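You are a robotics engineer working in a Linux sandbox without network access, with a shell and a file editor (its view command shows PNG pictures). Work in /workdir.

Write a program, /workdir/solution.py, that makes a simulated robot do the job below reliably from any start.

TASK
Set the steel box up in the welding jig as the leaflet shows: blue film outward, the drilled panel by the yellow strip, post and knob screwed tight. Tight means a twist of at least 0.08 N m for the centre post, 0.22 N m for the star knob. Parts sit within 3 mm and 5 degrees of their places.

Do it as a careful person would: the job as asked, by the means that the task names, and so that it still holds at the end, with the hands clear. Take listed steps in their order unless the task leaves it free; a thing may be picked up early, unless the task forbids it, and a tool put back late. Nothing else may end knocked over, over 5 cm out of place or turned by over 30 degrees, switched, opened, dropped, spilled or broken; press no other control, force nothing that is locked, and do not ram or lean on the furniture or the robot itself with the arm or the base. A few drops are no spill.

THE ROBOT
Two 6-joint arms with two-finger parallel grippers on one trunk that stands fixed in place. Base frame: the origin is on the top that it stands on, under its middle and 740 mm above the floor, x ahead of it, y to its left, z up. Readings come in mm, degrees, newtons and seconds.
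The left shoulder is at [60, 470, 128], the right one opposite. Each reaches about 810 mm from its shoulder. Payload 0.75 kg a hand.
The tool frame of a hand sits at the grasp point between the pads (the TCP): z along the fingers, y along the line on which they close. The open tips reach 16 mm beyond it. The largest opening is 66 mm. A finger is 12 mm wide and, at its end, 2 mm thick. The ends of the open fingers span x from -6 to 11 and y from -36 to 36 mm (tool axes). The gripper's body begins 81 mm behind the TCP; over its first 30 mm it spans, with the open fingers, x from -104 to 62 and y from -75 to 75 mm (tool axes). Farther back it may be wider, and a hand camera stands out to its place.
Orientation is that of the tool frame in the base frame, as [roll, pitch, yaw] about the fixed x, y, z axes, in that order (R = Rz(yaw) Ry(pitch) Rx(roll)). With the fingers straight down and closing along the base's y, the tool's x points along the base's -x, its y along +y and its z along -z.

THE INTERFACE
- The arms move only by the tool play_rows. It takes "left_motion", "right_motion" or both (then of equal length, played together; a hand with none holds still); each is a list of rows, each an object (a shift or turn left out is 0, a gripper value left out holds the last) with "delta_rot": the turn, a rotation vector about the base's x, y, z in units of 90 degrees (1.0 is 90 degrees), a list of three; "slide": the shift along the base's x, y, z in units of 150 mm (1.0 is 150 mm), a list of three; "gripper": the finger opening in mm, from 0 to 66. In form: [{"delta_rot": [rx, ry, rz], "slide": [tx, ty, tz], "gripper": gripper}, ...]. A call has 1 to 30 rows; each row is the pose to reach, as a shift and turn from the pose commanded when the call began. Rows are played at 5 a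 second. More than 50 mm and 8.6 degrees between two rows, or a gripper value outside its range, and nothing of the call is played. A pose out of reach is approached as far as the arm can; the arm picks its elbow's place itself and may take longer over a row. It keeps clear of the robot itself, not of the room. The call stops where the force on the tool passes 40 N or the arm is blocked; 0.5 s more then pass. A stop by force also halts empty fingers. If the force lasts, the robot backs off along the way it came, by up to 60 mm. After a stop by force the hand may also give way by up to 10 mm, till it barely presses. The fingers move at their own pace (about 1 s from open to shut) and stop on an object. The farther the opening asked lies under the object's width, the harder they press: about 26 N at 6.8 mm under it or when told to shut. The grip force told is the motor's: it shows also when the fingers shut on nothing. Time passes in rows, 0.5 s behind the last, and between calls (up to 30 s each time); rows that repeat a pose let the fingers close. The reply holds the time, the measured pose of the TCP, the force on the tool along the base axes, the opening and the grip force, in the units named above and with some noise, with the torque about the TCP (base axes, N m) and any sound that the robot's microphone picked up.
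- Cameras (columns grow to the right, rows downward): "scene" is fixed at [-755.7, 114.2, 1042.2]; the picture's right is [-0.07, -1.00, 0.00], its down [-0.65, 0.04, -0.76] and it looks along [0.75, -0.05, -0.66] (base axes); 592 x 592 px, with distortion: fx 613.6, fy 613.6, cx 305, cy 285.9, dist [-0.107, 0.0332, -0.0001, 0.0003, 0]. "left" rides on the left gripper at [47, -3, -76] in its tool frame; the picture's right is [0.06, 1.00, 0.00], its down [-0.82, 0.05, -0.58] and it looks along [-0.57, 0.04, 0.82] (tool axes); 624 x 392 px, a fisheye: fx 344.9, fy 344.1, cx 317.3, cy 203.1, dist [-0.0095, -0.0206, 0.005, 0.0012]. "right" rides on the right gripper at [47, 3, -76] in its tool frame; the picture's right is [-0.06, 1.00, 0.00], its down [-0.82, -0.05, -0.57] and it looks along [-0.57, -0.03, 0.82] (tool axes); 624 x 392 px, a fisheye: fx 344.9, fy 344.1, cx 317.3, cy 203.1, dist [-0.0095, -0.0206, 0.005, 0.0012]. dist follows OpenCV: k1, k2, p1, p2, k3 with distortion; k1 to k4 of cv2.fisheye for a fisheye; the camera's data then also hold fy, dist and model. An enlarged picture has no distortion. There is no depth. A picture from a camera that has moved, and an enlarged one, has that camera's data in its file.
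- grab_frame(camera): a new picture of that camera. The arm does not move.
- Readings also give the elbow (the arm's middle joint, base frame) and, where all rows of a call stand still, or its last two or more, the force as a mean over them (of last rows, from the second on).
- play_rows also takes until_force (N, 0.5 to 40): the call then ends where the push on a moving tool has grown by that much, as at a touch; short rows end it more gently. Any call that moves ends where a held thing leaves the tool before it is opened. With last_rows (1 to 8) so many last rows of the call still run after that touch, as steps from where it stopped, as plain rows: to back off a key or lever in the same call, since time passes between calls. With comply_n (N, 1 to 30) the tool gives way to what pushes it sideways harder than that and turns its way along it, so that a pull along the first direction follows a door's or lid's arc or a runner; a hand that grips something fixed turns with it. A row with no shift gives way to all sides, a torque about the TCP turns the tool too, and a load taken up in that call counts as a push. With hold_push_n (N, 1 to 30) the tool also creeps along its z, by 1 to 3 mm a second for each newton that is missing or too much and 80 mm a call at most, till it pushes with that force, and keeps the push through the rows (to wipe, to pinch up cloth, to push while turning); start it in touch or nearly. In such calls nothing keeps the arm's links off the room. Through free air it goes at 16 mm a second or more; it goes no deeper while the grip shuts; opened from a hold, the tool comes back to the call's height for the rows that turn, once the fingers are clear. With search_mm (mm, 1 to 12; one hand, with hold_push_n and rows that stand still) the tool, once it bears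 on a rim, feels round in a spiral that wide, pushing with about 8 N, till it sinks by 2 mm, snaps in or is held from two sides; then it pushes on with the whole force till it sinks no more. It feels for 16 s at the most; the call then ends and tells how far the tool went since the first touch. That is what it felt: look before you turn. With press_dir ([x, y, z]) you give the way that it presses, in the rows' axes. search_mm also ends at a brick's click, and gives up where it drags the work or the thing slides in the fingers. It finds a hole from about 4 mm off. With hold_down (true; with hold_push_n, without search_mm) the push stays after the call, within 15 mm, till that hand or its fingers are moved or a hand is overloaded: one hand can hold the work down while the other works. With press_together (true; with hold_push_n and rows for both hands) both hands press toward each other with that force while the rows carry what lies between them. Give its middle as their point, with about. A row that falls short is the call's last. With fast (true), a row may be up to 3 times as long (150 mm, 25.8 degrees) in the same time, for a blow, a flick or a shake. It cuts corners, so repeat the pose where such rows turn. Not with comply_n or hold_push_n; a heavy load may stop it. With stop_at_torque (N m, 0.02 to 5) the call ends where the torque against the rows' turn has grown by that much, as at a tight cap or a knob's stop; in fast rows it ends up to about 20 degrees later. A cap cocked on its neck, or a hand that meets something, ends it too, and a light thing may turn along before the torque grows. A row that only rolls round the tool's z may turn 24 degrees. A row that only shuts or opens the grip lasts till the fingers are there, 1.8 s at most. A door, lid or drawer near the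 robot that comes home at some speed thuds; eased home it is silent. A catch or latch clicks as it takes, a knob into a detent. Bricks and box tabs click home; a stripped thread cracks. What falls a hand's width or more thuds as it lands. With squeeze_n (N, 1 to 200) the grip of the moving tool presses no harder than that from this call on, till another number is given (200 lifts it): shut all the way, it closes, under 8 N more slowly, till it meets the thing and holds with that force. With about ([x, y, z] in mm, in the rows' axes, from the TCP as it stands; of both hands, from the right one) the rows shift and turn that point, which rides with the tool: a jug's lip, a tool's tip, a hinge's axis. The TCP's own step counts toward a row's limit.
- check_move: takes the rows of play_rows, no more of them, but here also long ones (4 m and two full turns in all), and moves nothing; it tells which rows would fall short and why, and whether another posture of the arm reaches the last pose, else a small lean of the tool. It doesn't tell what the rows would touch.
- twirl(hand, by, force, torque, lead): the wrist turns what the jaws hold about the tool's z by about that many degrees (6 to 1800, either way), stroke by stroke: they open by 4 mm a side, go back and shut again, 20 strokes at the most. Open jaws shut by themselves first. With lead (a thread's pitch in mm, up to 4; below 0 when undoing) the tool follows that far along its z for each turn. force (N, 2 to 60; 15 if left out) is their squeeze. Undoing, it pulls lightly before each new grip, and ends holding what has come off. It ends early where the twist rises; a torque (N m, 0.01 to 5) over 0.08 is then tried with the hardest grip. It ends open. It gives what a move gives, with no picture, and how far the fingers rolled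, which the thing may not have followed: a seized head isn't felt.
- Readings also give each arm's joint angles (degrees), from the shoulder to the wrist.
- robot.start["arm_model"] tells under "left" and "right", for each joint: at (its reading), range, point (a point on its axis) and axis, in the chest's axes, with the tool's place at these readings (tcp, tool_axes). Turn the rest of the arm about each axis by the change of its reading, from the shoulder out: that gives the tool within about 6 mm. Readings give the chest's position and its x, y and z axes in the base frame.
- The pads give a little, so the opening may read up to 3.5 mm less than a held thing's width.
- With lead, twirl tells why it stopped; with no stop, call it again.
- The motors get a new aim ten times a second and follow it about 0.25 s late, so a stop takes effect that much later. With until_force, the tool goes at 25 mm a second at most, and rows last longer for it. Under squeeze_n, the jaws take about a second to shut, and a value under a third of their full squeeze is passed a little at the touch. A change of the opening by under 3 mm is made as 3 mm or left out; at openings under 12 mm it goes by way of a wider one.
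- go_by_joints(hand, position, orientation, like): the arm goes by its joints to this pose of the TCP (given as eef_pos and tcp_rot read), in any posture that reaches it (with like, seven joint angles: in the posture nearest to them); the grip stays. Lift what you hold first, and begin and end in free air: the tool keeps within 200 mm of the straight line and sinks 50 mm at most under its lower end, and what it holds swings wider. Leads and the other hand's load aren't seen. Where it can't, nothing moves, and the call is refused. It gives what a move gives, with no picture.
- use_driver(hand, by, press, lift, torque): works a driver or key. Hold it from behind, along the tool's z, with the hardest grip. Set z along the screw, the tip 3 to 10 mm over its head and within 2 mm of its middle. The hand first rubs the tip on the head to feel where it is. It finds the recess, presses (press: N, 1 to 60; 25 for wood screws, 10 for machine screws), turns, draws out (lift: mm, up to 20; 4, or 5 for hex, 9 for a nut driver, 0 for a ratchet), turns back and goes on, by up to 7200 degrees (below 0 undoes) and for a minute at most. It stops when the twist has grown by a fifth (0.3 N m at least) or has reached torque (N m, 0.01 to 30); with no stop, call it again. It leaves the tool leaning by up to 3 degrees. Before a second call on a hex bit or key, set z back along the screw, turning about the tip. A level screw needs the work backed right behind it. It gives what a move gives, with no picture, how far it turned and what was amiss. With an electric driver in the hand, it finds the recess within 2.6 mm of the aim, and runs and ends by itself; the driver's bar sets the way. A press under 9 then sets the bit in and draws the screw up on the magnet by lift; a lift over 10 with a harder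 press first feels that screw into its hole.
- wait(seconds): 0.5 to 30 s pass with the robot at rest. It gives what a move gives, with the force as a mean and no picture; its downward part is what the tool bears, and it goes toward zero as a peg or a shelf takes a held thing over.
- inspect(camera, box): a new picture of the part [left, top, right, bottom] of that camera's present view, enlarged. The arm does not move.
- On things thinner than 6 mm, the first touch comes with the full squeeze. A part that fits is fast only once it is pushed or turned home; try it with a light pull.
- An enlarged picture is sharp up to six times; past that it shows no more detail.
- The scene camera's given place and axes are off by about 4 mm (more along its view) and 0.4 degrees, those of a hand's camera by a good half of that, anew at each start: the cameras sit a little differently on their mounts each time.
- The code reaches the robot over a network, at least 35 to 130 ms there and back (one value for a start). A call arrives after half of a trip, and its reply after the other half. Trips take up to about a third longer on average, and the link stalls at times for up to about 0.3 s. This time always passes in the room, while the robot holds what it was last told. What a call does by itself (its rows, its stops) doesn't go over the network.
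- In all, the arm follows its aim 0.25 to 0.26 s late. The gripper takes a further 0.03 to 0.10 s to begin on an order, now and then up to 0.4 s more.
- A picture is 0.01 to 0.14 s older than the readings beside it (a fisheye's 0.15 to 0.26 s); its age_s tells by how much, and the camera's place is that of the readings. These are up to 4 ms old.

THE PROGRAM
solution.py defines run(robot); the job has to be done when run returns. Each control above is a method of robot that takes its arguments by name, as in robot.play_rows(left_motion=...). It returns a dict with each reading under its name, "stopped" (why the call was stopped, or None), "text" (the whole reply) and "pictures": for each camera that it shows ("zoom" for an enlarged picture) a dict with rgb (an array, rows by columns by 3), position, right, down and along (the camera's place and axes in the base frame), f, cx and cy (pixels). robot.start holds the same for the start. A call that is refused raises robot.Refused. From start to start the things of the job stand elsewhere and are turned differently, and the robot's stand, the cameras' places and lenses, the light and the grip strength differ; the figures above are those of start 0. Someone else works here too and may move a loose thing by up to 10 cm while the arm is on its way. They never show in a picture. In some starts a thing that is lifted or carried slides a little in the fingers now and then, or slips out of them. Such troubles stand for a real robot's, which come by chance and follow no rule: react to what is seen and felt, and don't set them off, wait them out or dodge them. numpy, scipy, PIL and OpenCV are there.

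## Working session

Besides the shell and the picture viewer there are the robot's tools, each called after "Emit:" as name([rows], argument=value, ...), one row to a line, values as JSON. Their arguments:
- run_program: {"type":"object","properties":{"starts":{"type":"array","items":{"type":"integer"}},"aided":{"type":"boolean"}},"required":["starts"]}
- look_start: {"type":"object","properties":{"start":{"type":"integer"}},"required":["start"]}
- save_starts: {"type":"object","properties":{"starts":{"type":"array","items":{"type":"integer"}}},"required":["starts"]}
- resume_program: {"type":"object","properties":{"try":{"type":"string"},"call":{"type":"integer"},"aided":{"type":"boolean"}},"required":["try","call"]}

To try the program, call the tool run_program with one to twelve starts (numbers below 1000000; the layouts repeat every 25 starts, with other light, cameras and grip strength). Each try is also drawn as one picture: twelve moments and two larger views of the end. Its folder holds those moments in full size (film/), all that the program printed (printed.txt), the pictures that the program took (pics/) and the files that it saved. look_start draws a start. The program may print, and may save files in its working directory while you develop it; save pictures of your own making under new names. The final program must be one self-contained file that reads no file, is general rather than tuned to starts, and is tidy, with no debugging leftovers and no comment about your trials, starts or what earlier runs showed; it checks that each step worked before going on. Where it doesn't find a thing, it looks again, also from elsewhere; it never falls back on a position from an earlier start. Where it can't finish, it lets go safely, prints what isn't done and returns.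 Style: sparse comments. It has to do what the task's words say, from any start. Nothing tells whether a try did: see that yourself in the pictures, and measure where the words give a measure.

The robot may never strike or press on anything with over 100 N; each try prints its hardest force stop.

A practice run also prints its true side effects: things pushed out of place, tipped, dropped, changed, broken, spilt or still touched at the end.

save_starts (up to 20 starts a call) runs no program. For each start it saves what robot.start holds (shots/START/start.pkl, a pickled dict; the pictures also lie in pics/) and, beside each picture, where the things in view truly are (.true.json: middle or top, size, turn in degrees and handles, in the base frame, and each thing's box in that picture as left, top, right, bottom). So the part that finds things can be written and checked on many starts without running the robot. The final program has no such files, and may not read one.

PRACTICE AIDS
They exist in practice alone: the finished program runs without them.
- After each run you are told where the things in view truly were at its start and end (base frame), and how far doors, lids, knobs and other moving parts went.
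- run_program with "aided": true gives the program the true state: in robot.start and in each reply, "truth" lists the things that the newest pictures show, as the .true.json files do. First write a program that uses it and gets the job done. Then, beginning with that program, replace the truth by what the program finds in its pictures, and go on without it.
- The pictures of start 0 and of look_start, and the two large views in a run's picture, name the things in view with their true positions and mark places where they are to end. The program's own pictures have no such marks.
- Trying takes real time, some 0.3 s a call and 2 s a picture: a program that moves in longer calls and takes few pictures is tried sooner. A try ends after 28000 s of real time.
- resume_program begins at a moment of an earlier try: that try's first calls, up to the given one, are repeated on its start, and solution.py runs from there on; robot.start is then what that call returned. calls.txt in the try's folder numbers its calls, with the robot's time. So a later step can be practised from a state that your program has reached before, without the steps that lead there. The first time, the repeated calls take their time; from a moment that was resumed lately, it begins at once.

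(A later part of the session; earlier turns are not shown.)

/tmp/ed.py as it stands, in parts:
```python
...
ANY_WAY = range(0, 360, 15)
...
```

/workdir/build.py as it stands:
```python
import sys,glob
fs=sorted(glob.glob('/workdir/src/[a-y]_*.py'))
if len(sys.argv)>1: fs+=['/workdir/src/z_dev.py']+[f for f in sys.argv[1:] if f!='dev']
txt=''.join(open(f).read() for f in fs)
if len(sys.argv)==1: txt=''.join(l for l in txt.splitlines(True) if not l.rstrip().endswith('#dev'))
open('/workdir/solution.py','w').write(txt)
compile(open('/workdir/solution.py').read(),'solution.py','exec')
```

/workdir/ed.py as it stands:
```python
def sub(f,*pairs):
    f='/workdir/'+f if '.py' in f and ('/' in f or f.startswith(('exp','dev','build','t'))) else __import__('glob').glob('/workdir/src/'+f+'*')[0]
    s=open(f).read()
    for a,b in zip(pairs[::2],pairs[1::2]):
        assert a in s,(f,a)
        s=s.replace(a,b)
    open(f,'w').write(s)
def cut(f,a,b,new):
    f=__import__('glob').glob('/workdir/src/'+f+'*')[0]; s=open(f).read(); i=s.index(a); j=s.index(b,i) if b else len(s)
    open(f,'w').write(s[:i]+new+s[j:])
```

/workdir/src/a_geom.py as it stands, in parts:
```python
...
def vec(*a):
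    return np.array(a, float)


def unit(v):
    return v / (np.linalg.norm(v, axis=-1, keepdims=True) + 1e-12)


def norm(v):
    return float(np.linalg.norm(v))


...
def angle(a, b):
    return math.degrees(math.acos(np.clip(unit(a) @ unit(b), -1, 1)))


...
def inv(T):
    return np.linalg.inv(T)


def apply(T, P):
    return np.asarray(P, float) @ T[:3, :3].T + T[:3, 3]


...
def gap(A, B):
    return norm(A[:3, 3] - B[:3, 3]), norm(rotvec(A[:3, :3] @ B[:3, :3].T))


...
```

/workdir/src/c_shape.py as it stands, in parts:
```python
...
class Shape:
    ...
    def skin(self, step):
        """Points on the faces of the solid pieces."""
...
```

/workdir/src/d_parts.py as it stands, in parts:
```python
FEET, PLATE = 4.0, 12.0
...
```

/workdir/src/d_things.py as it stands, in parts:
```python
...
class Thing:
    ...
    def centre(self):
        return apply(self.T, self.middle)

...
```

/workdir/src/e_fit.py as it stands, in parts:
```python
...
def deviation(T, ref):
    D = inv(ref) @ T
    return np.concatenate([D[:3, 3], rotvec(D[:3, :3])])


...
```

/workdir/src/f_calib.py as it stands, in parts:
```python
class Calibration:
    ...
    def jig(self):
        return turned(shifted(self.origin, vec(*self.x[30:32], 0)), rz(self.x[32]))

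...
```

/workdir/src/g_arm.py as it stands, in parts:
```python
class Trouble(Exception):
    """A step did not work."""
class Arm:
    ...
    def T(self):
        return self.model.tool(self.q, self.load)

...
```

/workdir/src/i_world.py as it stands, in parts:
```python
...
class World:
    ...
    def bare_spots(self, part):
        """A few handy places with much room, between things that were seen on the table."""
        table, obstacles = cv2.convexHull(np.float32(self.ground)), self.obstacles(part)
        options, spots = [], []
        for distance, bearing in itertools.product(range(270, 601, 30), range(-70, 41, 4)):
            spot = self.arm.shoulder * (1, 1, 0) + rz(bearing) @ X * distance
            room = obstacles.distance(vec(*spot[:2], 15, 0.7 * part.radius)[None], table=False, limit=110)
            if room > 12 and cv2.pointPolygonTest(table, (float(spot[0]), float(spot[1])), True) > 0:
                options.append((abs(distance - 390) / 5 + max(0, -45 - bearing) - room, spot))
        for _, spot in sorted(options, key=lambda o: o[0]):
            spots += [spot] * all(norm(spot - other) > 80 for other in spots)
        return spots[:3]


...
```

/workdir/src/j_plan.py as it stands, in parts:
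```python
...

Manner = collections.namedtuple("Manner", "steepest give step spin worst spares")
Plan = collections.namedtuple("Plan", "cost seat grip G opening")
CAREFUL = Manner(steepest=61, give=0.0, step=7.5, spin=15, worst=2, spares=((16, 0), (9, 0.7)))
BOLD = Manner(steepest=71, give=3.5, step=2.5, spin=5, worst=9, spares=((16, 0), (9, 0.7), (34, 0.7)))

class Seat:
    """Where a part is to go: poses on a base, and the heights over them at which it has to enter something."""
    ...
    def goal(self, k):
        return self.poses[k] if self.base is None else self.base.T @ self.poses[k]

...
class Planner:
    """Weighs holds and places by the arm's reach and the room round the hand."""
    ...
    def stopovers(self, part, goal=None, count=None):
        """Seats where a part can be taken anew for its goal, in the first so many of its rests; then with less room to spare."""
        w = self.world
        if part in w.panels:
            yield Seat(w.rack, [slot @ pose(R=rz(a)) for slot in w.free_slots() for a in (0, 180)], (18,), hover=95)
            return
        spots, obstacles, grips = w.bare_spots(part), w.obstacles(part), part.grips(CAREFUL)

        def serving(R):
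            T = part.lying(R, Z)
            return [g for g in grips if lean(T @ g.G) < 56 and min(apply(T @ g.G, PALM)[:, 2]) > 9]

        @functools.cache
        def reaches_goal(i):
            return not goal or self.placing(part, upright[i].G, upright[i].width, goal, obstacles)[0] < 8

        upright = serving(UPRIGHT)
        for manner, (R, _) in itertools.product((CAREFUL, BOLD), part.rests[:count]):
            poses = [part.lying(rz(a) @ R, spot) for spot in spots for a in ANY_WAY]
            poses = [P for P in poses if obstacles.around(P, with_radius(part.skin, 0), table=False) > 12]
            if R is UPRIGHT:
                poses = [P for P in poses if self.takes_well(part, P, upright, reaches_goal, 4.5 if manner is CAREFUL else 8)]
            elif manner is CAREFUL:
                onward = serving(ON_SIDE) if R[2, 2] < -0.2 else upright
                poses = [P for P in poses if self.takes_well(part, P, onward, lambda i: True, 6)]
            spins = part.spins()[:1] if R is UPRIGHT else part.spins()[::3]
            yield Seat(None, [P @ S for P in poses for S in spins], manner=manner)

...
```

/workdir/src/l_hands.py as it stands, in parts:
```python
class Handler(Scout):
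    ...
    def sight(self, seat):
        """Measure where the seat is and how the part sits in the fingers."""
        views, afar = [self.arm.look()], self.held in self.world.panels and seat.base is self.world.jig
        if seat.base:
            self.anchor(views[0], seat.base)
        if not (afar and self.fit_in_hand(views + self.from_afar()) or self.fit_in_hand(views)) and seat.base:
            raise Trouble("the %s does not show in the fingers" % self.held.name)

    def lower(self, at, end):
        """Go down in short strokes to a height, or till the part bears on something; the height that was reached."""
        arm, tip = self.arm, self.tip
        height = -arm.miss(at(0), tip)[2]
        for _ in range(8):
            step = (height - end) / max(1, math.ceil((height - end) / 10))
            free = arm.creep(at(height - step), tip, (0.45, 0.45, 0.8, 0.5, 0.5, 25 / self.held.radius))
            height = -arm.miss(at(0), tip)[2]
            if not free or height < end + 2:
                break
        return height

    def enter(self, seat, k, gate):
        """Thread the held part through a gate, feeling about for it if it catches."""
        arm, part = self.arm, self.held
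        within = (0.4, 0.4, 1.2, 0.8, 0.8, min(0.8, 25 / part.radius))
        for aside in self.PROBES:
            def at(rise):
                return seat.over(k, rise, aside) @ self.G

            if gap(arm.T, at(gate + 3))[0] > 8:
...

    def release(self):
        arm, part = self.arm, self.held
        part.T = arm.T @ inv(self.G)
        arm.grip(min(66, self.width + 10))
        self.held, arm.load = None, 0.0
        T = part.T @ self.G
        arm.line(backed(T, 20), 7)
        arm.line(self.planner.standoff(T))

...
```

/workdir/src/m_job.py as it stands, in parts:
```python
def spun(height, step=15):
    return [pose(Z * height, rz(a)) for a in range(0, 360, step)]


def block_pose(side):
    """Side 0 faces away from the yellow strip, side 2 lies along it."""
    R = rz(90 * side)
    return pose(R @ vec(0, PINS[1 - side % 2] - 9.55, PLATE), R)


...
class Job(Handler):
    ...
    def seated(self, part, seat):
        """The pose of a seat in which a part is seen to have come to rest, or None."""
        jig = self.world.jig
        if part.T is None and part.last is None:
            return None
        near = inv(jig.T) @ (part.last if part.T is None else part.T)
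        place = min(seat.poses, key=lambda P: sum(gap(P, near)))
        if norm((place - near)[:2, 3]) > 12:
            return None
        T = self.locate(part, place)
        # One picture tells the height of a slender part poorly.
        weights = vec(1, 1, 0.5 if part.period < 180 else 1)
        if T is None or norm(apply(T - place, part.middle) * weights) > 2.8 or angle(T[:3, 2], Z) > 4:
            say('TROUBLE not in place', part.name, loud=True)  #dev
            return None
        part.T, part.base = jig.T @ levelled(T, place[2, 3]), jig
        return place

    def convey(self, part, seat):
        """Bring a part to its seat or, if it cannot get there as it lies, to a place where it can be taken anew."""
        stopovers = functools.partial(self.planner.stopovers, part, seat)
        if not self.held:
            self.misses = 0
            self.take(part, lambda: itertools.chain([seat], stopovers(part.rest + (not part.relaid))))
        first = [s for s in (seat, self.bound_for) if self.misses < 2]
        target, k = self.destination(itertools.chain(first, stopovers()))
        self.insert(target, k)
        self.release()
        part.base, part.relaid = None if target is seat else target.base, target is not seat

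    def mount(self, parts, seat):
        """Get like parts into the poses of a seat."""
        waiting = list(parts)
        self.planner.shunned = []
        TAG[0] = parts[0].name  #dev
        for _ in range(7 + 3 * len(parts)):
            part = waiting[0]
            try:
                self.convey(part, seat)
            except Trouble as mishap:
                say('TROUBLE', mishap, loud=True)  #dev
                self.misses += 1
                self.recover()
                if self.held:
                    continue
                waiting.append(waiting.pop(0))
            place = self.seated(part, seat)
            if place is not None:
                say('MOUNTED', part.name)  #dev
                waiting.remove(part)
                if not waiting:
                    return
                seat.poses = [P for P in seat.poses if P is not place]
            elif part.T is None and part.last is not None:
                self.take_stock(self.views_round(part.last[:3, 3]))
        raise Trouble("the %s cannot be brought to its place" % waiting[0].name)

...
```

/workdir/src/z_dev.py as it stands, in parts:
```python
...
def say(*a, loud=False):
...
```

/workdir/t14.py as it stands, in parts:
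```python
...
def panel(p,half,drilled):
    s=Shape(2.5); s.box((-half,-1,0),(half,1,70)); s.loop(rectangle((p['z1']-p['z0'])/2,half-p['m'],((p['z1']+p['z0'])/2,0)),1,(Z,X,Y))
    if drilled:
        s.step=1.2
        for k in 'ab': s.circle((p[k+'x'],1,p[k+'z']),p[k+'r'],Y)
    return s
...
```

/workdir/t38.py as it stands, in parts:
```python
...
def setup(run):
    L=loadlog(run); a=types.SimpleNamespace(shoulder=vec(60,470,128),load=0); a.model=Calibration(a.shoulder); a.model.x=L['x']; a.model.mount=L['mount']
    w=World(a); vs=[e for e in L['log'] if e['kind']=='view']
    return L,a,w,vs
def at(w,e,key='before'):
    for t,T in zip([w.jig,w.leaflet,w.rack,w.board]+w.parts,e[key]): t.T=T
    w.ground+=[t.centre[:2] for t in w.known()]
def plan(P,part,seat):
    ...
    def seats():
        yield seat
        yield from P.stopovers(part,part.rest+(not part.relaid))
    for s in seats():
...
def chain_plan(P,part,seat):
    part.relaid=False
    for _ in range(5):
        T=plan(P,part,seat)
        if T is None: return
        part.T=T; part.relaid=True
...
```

```bash
cd /workdir && python3 - <<'E'
import glob,re,numpy as np,collections
np.set_printoptions(precision=1,suppress=True,linewidth=200)
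C=collections.defaultdict(list); Ld=collections.defaultdict(list)
for f in sorted(glob.glob('runs/03[034]_*/say.txt')):
    name=None
    for l in open(f):
        m=re.match(r'(\d+) v(\d+) check (.*?) (\d\.\d+) (\d+) \[(.*?)\] loose (\S+) (\d+) \[(.*?)\]',l)
        if m:
            sc=lambda s,c: c*(2-1/s) if s else -1e6
            a,b=(float(m[4]),int(m[5])),(float(m[7]),int(m[8])); lo=sc(*b)>sc(*a)+.15*b[1]
            C[m[3]].append(np.array((m[9] if lo else m[6]).split(),float).tolist()+[(b if lo else a)[0]])
        m=re.match(r'(\d+) v(\d+) in hand (.*?) \d',l)
        if m: name=m[3]
        m=re.match(r'(\d+) v(\d+) landed (\S+) \[(.*?)\]',l)
        if m: Ld[name].append(np.array(m[4].split(),float))
for k,v in C.items():
    v=np.array(v); print(k,len(v),'max',np.abs(v[:,:6]).max(0),'p90',np.percentile(np.abs(v[:,:6]),90,axis=0),'minshare',np.sort(v[:,6])[:4])
for k,v in Ld.items():
    v=np.array(v); print('landed',k,len(v),'p80',np.percentile(np.abs(v),80,axis=0))
    if 'panel' in k: print(np.array([x for x in v if abs(x[4])>1.4 or abs(x[2])>2.5]))
E
```

```text
centre post 52 max [4.3 1.1 4.6 0.6 1.4 0. ] p90 [0.3 0.5 0.4 0.2 0.2 0. ] minshare [0.4 0.5 0.6 0.6]
purge ring 24 max [0.7 1.  0.4 0.3 0.3 0. ] p90 [0.6 0.8 0.3 0.2 0.3 0. ] minshare [0.8 0.9 0.9 0.9]
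slotted block 97 max [4.6 5.7 3.3 3.7 4.7 3.4] p90 [0.4 0.3 0.7 0.2 0.1 0.6] minshare [0.2 0.4 0.5 0.8]
drilled panel 22 max [1.4 0.6 2.2 0.3 0.1 0.9] p90 [0.7 0.4 0.5 0.2 0.1 0.5] minshare [0.9 0.9 0.9 0.9]
long panel 22 max [2.  0.7 1.4 0.4 0.3 1.3] p90 [0.8 0.4 0.5 0.3 0.3 0.8] minshare [0.7 0.8 0.8 0.8]
short panel 43 max [0.9 0.7 0.8 0.4 0.3 1.6] p90 [0.6 0.5 0.5 0.3 0.1 0.4] minshare [0.7 0.8 0.8 0.8]
cover 22 max [1.5 1.6 3.8 4.7 2.3 1. ] p90 [1.2 1.1 0.5 0.8 0.4 0.6] minshare [0.7 0.7 0.7 0.8]
washer 21 max [0.7 1.1 3.2 1.3 1.2 0. ] p90 [0.6 0.8 2.8 0.5 0.9 0. ] minshare [0.8 0.8 0.8 0.8]
star knob 38 max [1.  1.1 2.6 3.  2.5 3.1] p90 [0.6 0.5 1.8 2.1 2.3 2.1] minshare [0.8 0.8 0.8 0.8]
landed centre post 25 p80 [0.3 0.2 0.6 0.9 0.3 0.4]
landed purge ring 24 p80 [0.5 0.7 0.7 0.6 0.6 0.4]
landed slotted block 94 p80 [0.5 0.4 0.6 0.9 0.8 0.4]
landed drilled panel 23 p80 [0.8 0.4 1.3 1.5 0.5 0.4]
[[-0.8  0.7  3.6  1.8 -0.1  0.5]
 [-0.5  0.5  3.3  1.3 -0.4  0.2]]
landed long panel 22 p80 [0.7 0.5 0.7 1.3 0.4 0.6]
[[-3.1  0.1  0.7 -1.2  2.6  0.7]]
landed short panel 53 p80 [1.5 0.6 1.6 1.2 2.  0.4]
[[ 0.6  0.4  0.5 -0.1  1.7  0. ]
 [-2.1 -0.5  4.4 -1.4  5.6  0.4]
 [ 0.8 -0.1  0.6 -0.9 -2.2  0.5]
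 [ 2.3 -0.3 -1.8 -1.  -3.2  0.7]
 [ 3.5 -0.6  5.3 -0.9 -5.2  0.2]
 [ 3.1 -0.3  4.1 -1.1 -5.8 -0.1]
 [-2.9  0.   1.4 -0.8  3.1  1.4]
 [-1.7 -0.8  4.1 -0.8  5.   0.5]
 [ 2.3 -0.7  3.8 -1.3 -6.7  0.3]
 [ 2.7 -0.4  4.  -1.1 -6.4 -0.4]
 [ 2.  -0.8  3.8 -1.1 -6.6  0.3]
 [-3.6  0.7  1.7 -0.6  3.6  0.1]
 [-0.5  0.1  7.9 -0.7 -0.7  0.3]]
landed cover 24 p80 [0.7 0.8 0.8 1.2 0.5 0.6]
landed washer 21 p80 [0.7 0.7 1.5 0.3 0.6 0.7]
landed star knob 19 p80 [0.5 0.7 0.7 1.  0.7 0.4]
```

```bash
cd /workdir && python3 - <<'E'
from ed import *
cut('l_hands','        if seat.base:\n            if part not in (self.world.ring','    def release','''        if seat.base:
            if part not in (self.world.ring, self.world.washer):
                self.sight(seat)
            say('landed', round(height, 1), deviation(arm.T @ inv(self.G), seat.goal(k)))  #dev
            self.check_landing(seat, k)

    def check_landing(self, seat, k):
        """Make sure that the held part has gone home. If not, its tilt may tell which way to shift the next try."""
        part, landed = self.held, self.arm.T @ inv(self.G)
        far, turn = gap(landed, seat.goal(k))
        home, trim = far < 3.5 and turn < 3.5, 0 * Z
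        if part in self.world.panels:
            # The higher end rides on a corner foot of the jig.
            rise = landed[2, 0] * part.skin[:, 0].max()
            home = far < 6 and (landed - seat.goal(k))[2, 3] + abs(rise) < 6
            trim = -np.clip(rise / 3, -1.1, 1.1) * seat.goal(k)[:3, 0]
        elif part is self.world.cover:
            # The higher lip rides on a panel.
            home = home and turn < 2.3
            trim = -1.3 * unit(landed[:3, 2] * (1, 1, 0))
        seat.trim = 0 * Z if home else 0.6 * seat.trim + trim
        if not home:
            raise Trouble("the %s does not go home" % part.name)

''')
sub('m_job','if self.misses < 2]','if self.misses < 3]')
sub('m_job','''        weights = vec(1, 1, 0.5 if part.period < 180 else 1)
        if T is None or norm(apply(T - place, part.middle) * weights) > 2.8 or angle(T[:3, 2], Z) > 4:''','''        panel = part in self.world.panels
        weights = vec(1, 1, 0.5 if panel or part.period < 180 else 1)
        if T is None or norm(apply(T - place, part.middle) * weights) > 2.8 or angle(T[:3, 2], Z) > (2.2 if panel else 4):''')
E
sed -i 's/P.stopovers(part,part.rest/P.stopovers(part,seat,part.rest/' t38.py
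cat > t53.py <<'E'
from t38 import *
L,a,w,vs=setup('034_start30'); at(w,vs[63],'after'); P=Planner(a,w); jig=w.jig
for b in w.blocks+[w.post,w.ring]:
    if norm(b.centre[:2]-jig.centre[:2])<120: b.base=jig
part=min(w.blocks,key=lambda b:norm(b.centre[:2]-(450,428)))
chain_plan(P,part,Seat(jig,[block_pose(0)],(16,)))
L,a,w,vs=setup('033_start14'); at(w,vs[97],'after'); P=Planner(a,w); jig=w.jig
chain_plan(P,w.knob,Seat(jig,spun(PLATE+114),(4,),steepest=3))
E
python3 t53.py; python3 t38.py
```

```text
slotted block [450.11 428.07  13.55] cost 1.6 gripcost 0.0 w18 o34 lean 0  stop tilt 0 lean 0 [-7.87 28.89 94.64 -4.68 56.25 -4.41] palm 99.8 3.4s
slotted block [447.86 429.23  14.  ] cost 3.3 gripcost 0.5 w18 o34 lean 30  direct [-20.44  24.06 107.9   37.09  42.38 -92.06] palm 65.7 0.6s
star knob [757.73 291.48  11.86] cost 6.6 gripcost 1.0 w40 o56 lean 44  stop tilt 90 lean 45 [-13.46  67.97  37.67  -7.52  30.32   7.31] palm 30.3 2.8s
star knob [389.8  458.48  17.55] cost 3.9 gripcost 0.0 w40 o56 lean 37  stop tilt 0 lean 52 [-18.05  37.18  91.92  23.57  81.86  29.92] palm 25.1 1.1s
star knob [545.04 312.4   11.85] cost 1.2 gripcost 0.0 w40 o56 lean 0  direct [-18.15  47.72  62.93  -0.79  69.89 145.13] palm 98.5 0.1s
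028_start17
washer [774.9  225.37   5.69] cost 11.2 gripcost 0.9 w30 o46 lean 57 bold stop tilt 0 lean 57 [-12.82  78.86  22.82 -45.36  32.02  58.33] palm 9.2 3.6s
washer [329.84 479.42   4.35] cost 2.2 gripcost 0.3 w30 o46 lean 0  direct [  1.63  10.3  124.46   0.76  44.81 138.18] palm 89.3 2.2s
028_start3
cover [  32.86 -165.8    13.16] NONE 3.5s
028_start5
slotted block [310.33  43.74   8.84] cost 1.9 gripcost 0.0 w18 o34 lean 8  direct [-55.27  42.81  72.04 -14.39  64.34 -78.64] palm 87.6 0.2s
slotted block [-13.82 142.79  11.93] cost 11.7 gripcost 6.0 w18 o34 lean 44 bold stop tilt 0 lean 45 [-73.98  15.92 131.82 -79.82  43.92 -42.6 ] palm 9.3 5.0s
slotted block [255.23  31.5   14.  ] cost 2.0 gripcost 0.0 w18 o34 lean 0  direct [ -64.8    43.45   69.03   -4.64   66.73 -121.07] palm 100.5 0.2s
slotted block [202.89 413.78  12.75] cost 3.0 gripcost 0.5 w18 o34 lean 15  direct [-35.35  -3.59 137.91   9.22  55.75  46.98] palm 81.0 0.4s
slotted block [123.46  99.81  16.23] cost 2.8 gripcost 0.5 w18 o34 lean 19  direct [-69.52  26.36  99.4  -28.07  55.55 -58.73] palm 75.6 0.2s
028_start0
star knob [524.18 200.5   11.44] cost 3.0 gripcost 1.0 w40 o56 lean 0  stop tilt 179 lean 0 [ -30.01   53.97   52.86   -0.54   71.95 -158.54] palm 91.7 8.8s
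star knob [467.52 368.39  11.85] cost 5.6 gripcost 1.0 w40 o56 lean 47 bold stop tilt 90 lean 42 [ -32.22   50.08   74.4    38.21   85.19 -133.3 ] palm 26.0 6.9s
star knob [501.67 215.    17.55] cost 1.9 gripcost 0.0 w40 o56 lean 7  stop tilt 55 lean 27 [ -32.3    53.04   53.53    4.69   77.62 -136.13] palm 91.0 2.5s
star knob [467.52 368.39  14.66] cost 2.6 gripcost 0.0 w40 o56 lean 10  stop tilt 0 lean 45 [ -9.    37.09  82.43  -9.92  65.62 -47.42] palm 88.0 1.4s
star knob [467.52 368.39  11.85] cost 1.1 gripcost 0.0 w40 o56 lean 0  direct [-14.44  32.48  89.34  -0.67  56.8   93.04] palm 98.5 0.1s
028_start1
star knob [529.46 363.9   14.94] cost 2.8 gripcost 0.0 w40 o56 lean 47  stop tilt 0 lean 7 [ -30.45   37.37   97.04   68.35   46.61 -117.96] palm 33.1 1.0s
star knob [380.2  549.83  11.85] cost 1.0 gripcost 0.0 w40 o56 lean 0  direct [  14.52   18.48  110.9     0.35   48.89 -135.73] palm 98.5 0.1s
```

```bash
cd /workdir && cat > t53.py <<'E'
from t38 import *
def stage(run,tag):
    L,a,w,vs=setup(run); at(w,vs[17],'after'); e=[e for e in vs if e['tag']==tag][0]; at(w,e); jig=w.jig
    for b in w.parts:
        if b.T is not None and norm(b.centre[:2]-jig.centre[:2])<100: b.base=jig
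    return w,Planner(a,w),jig
if __name__=='__main__':
    w,P,jig=stage('034_start28','cover'); print(w.bare_spots(w.cover))
    chain_plan(P,w.cover,Seat(jig,spun(PLATE+67,180),(42,8)))
    w,P,jig=stage('034_start25','star knob'); chain_plan(P,w.knob,Seat(jig,spun(PLATE+114),(4,),steepest=3))
    w,P,jig=stage('034_start25','washer'); chain_plan(P,w.washer,Seat(jig,spun(PLATE+97),(20,)))
E
python3 t53.py; grep -h "plan cover" runs/034_start28/say.txt | cut -c1-150
```

```text
[array([599.67, 488.85,   0.  ]), array([525.74, 353.88,   0.  ]), array([244.69, -37.43,   0.  ])]
cover [  31.   -165.76   13.49] cost 11.0 gripcost 0.5 w24 o40 lean 65 bold stop tilt 0 lean 65 [-75.55  77.84  27.81 -67.4   77.39 101.08] palm 3.9 4.5s
cover [599.67 488.85  14.95] cost 2.0 gripcost 0.5 w24 o40 lean 0  direct [  1.84  54.01  50.75   0.46  74.46 150.43] palm 102.5 2.9s
star knob [521.45 201.28  11.88] cost 3.0 gripcost 1.0 w40 o56 lean 0  stop tilt 179 lean 0 [ -30.15   53.4    53.89   -0.1    71.36 -159.99] palm 92.2 8.2s
star knob [467.52 368.39  11.85] cost 5.6 gripcost 1.0 w40 o56 lean 30 bold stop tilt 90 lean 60 [  0.99  34.88  93.83 -36.82  56.28 -65.  ] palm 36.5 6.6s
star knob [244.69 -37.43  17.55] cost 2.7 gripcost 0.0 w40 o56 lean 0  stop tilt 55 lean 34 [ -70.27   55.68   48.78   -0.02   74.39 -128.06] palm 98.6 2.1s
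star knob [467.52 368.39  14.66] cost 2.4 gripcost 0.0 w40 o56 lean 18  stop tilt 0 lean 37 [-22.52  29.12  96.96  22.03  47.76 -79.34] palm 78.6 1.4s
star knob [467.52 368.39  11.85] cost 1.1 gripcost 0.0 w40 o56 lean 0  direct [-14.33  32.42  89.5   -0.34  56.71 122.93] palm 98.5 0.1s
washer [772.26 347.35   4.37] cost 7.1 gripcost 0.9 w30 o46 lean 45  direct [ -4.86  72.71  28.45 -28.32  38.66  42.83] palm 29.6 0.4s
662 v84 plan cover(31,-166,13.5 t1 y126) cost 11.0 width 24 opening 40 lean 65 BOLD 0.5 [-75.6 77.9 27.7 -67.4 77.4 101.0]
721 v86 plan cover(600,489,14.7 t1 y-45) cost 2.0 width 24 opening 40 lean 0  [1.8 53.7 51.3 0.6 73.6 150.4]
```

```bash
cd /workdir && python3 - <<'E'
from ed import *
sub('i_world','''        """A few handy places with much room, between things that were seen on the table."""''','''        """Places with room between things that were seen on the table, the handiest first."""''')
sub('i_world','return spots[:3]','return spots')
sub('j_plan','for spot in spots for a in ANY_WAY]','for spot in spots[:manner.spots] for a in ANY_WAY]')
sub('j_plan','"steepest give step spin worst spares"','"steepest give step spin worst spots spares"')
sub('j_plan','worst=2, spares','worst=2, spots=3, spares')
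sub('j_plan','worst=9, spares','worst=9, spots=7, spares')
sub('m_job','range(7 + 3 * len(parts))','range(9 + 3 * len(parts))')
E
python3 t53.py | cut -c1-200; python3 t38.py | grep -A2 start3; python3 build.py dev
```

```text
[array([599.67, 488.85,   0.  ]), array([525.74, 353.88,   0.  ]), array([244.69, -37.43,   0.  ])]
cover [  31.   -165.76   13.49] cost 11.0 gripcost 0.5 w24 o40 lean 65 bold stop tilt 0 lean 65 [-75.55  77.84  27.81 -67.4   77.39 101.08] palm 3.9 4.9s
cover [599.67 488.85  14.95] cost 2.0 gripcost 0.5 w24 o40 lean 0  direct [  1.84  54.01  50.75   0.46  74.46 150.43] palm 102.5 3.1s
star knob [521.45 201.28  11.88] cost 3.0 gripcost 1.0 w40 o56 lean 0  stop tilt 179 lean 0 [ -30.15   53.4    53.89   -0.1    71.36 -159.99] palm 92.2 8.8s
star knob [467.52 368.39  11.85] cost 5.6 gripcost 1.0 w40 o56 lean 30 bold stop tilt 90 lean 60 [  0.99  34.88  93.83 -36.82  56.28 -65.  ] palm 36.5 8.3s
star knob [244.69 -37.43  17.55] cost 2.7 gripcost 0.0 w40 o56 lean 0  stop tilt 55 lean 34 [ -70.27   55.68   48.78   -0.02   74.39 -128.06] palm 98.6 2.1s
star knob [467.52 368.39  14.66] cost 2.4 gripcost 0.0 w40 o56 lean 18  stop tilt 0 lean 37 [-22.52  29.12  96.96  22.03  47.76 -79.34] palm 78.6 1.4s
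star knob [467.52 368.39  11.85] cost 1.1 gripcost 0.0 w40 o56 lean 0  direct [-14.33  32.42  89.5   -0.34  56.71 122.93] palm 98.5 0.1s
washer [772.26 347.35   4.37] cost 7.1 gripcost 0.9 w30 o46 lean 45  direct [ -4.86  72.71  28.45 -28.32  38.66  42.83] palm 29.6 0.4s
028_start3
cover [  32.86 -165.8    13.16] NONE 3.7s
028_start5
```

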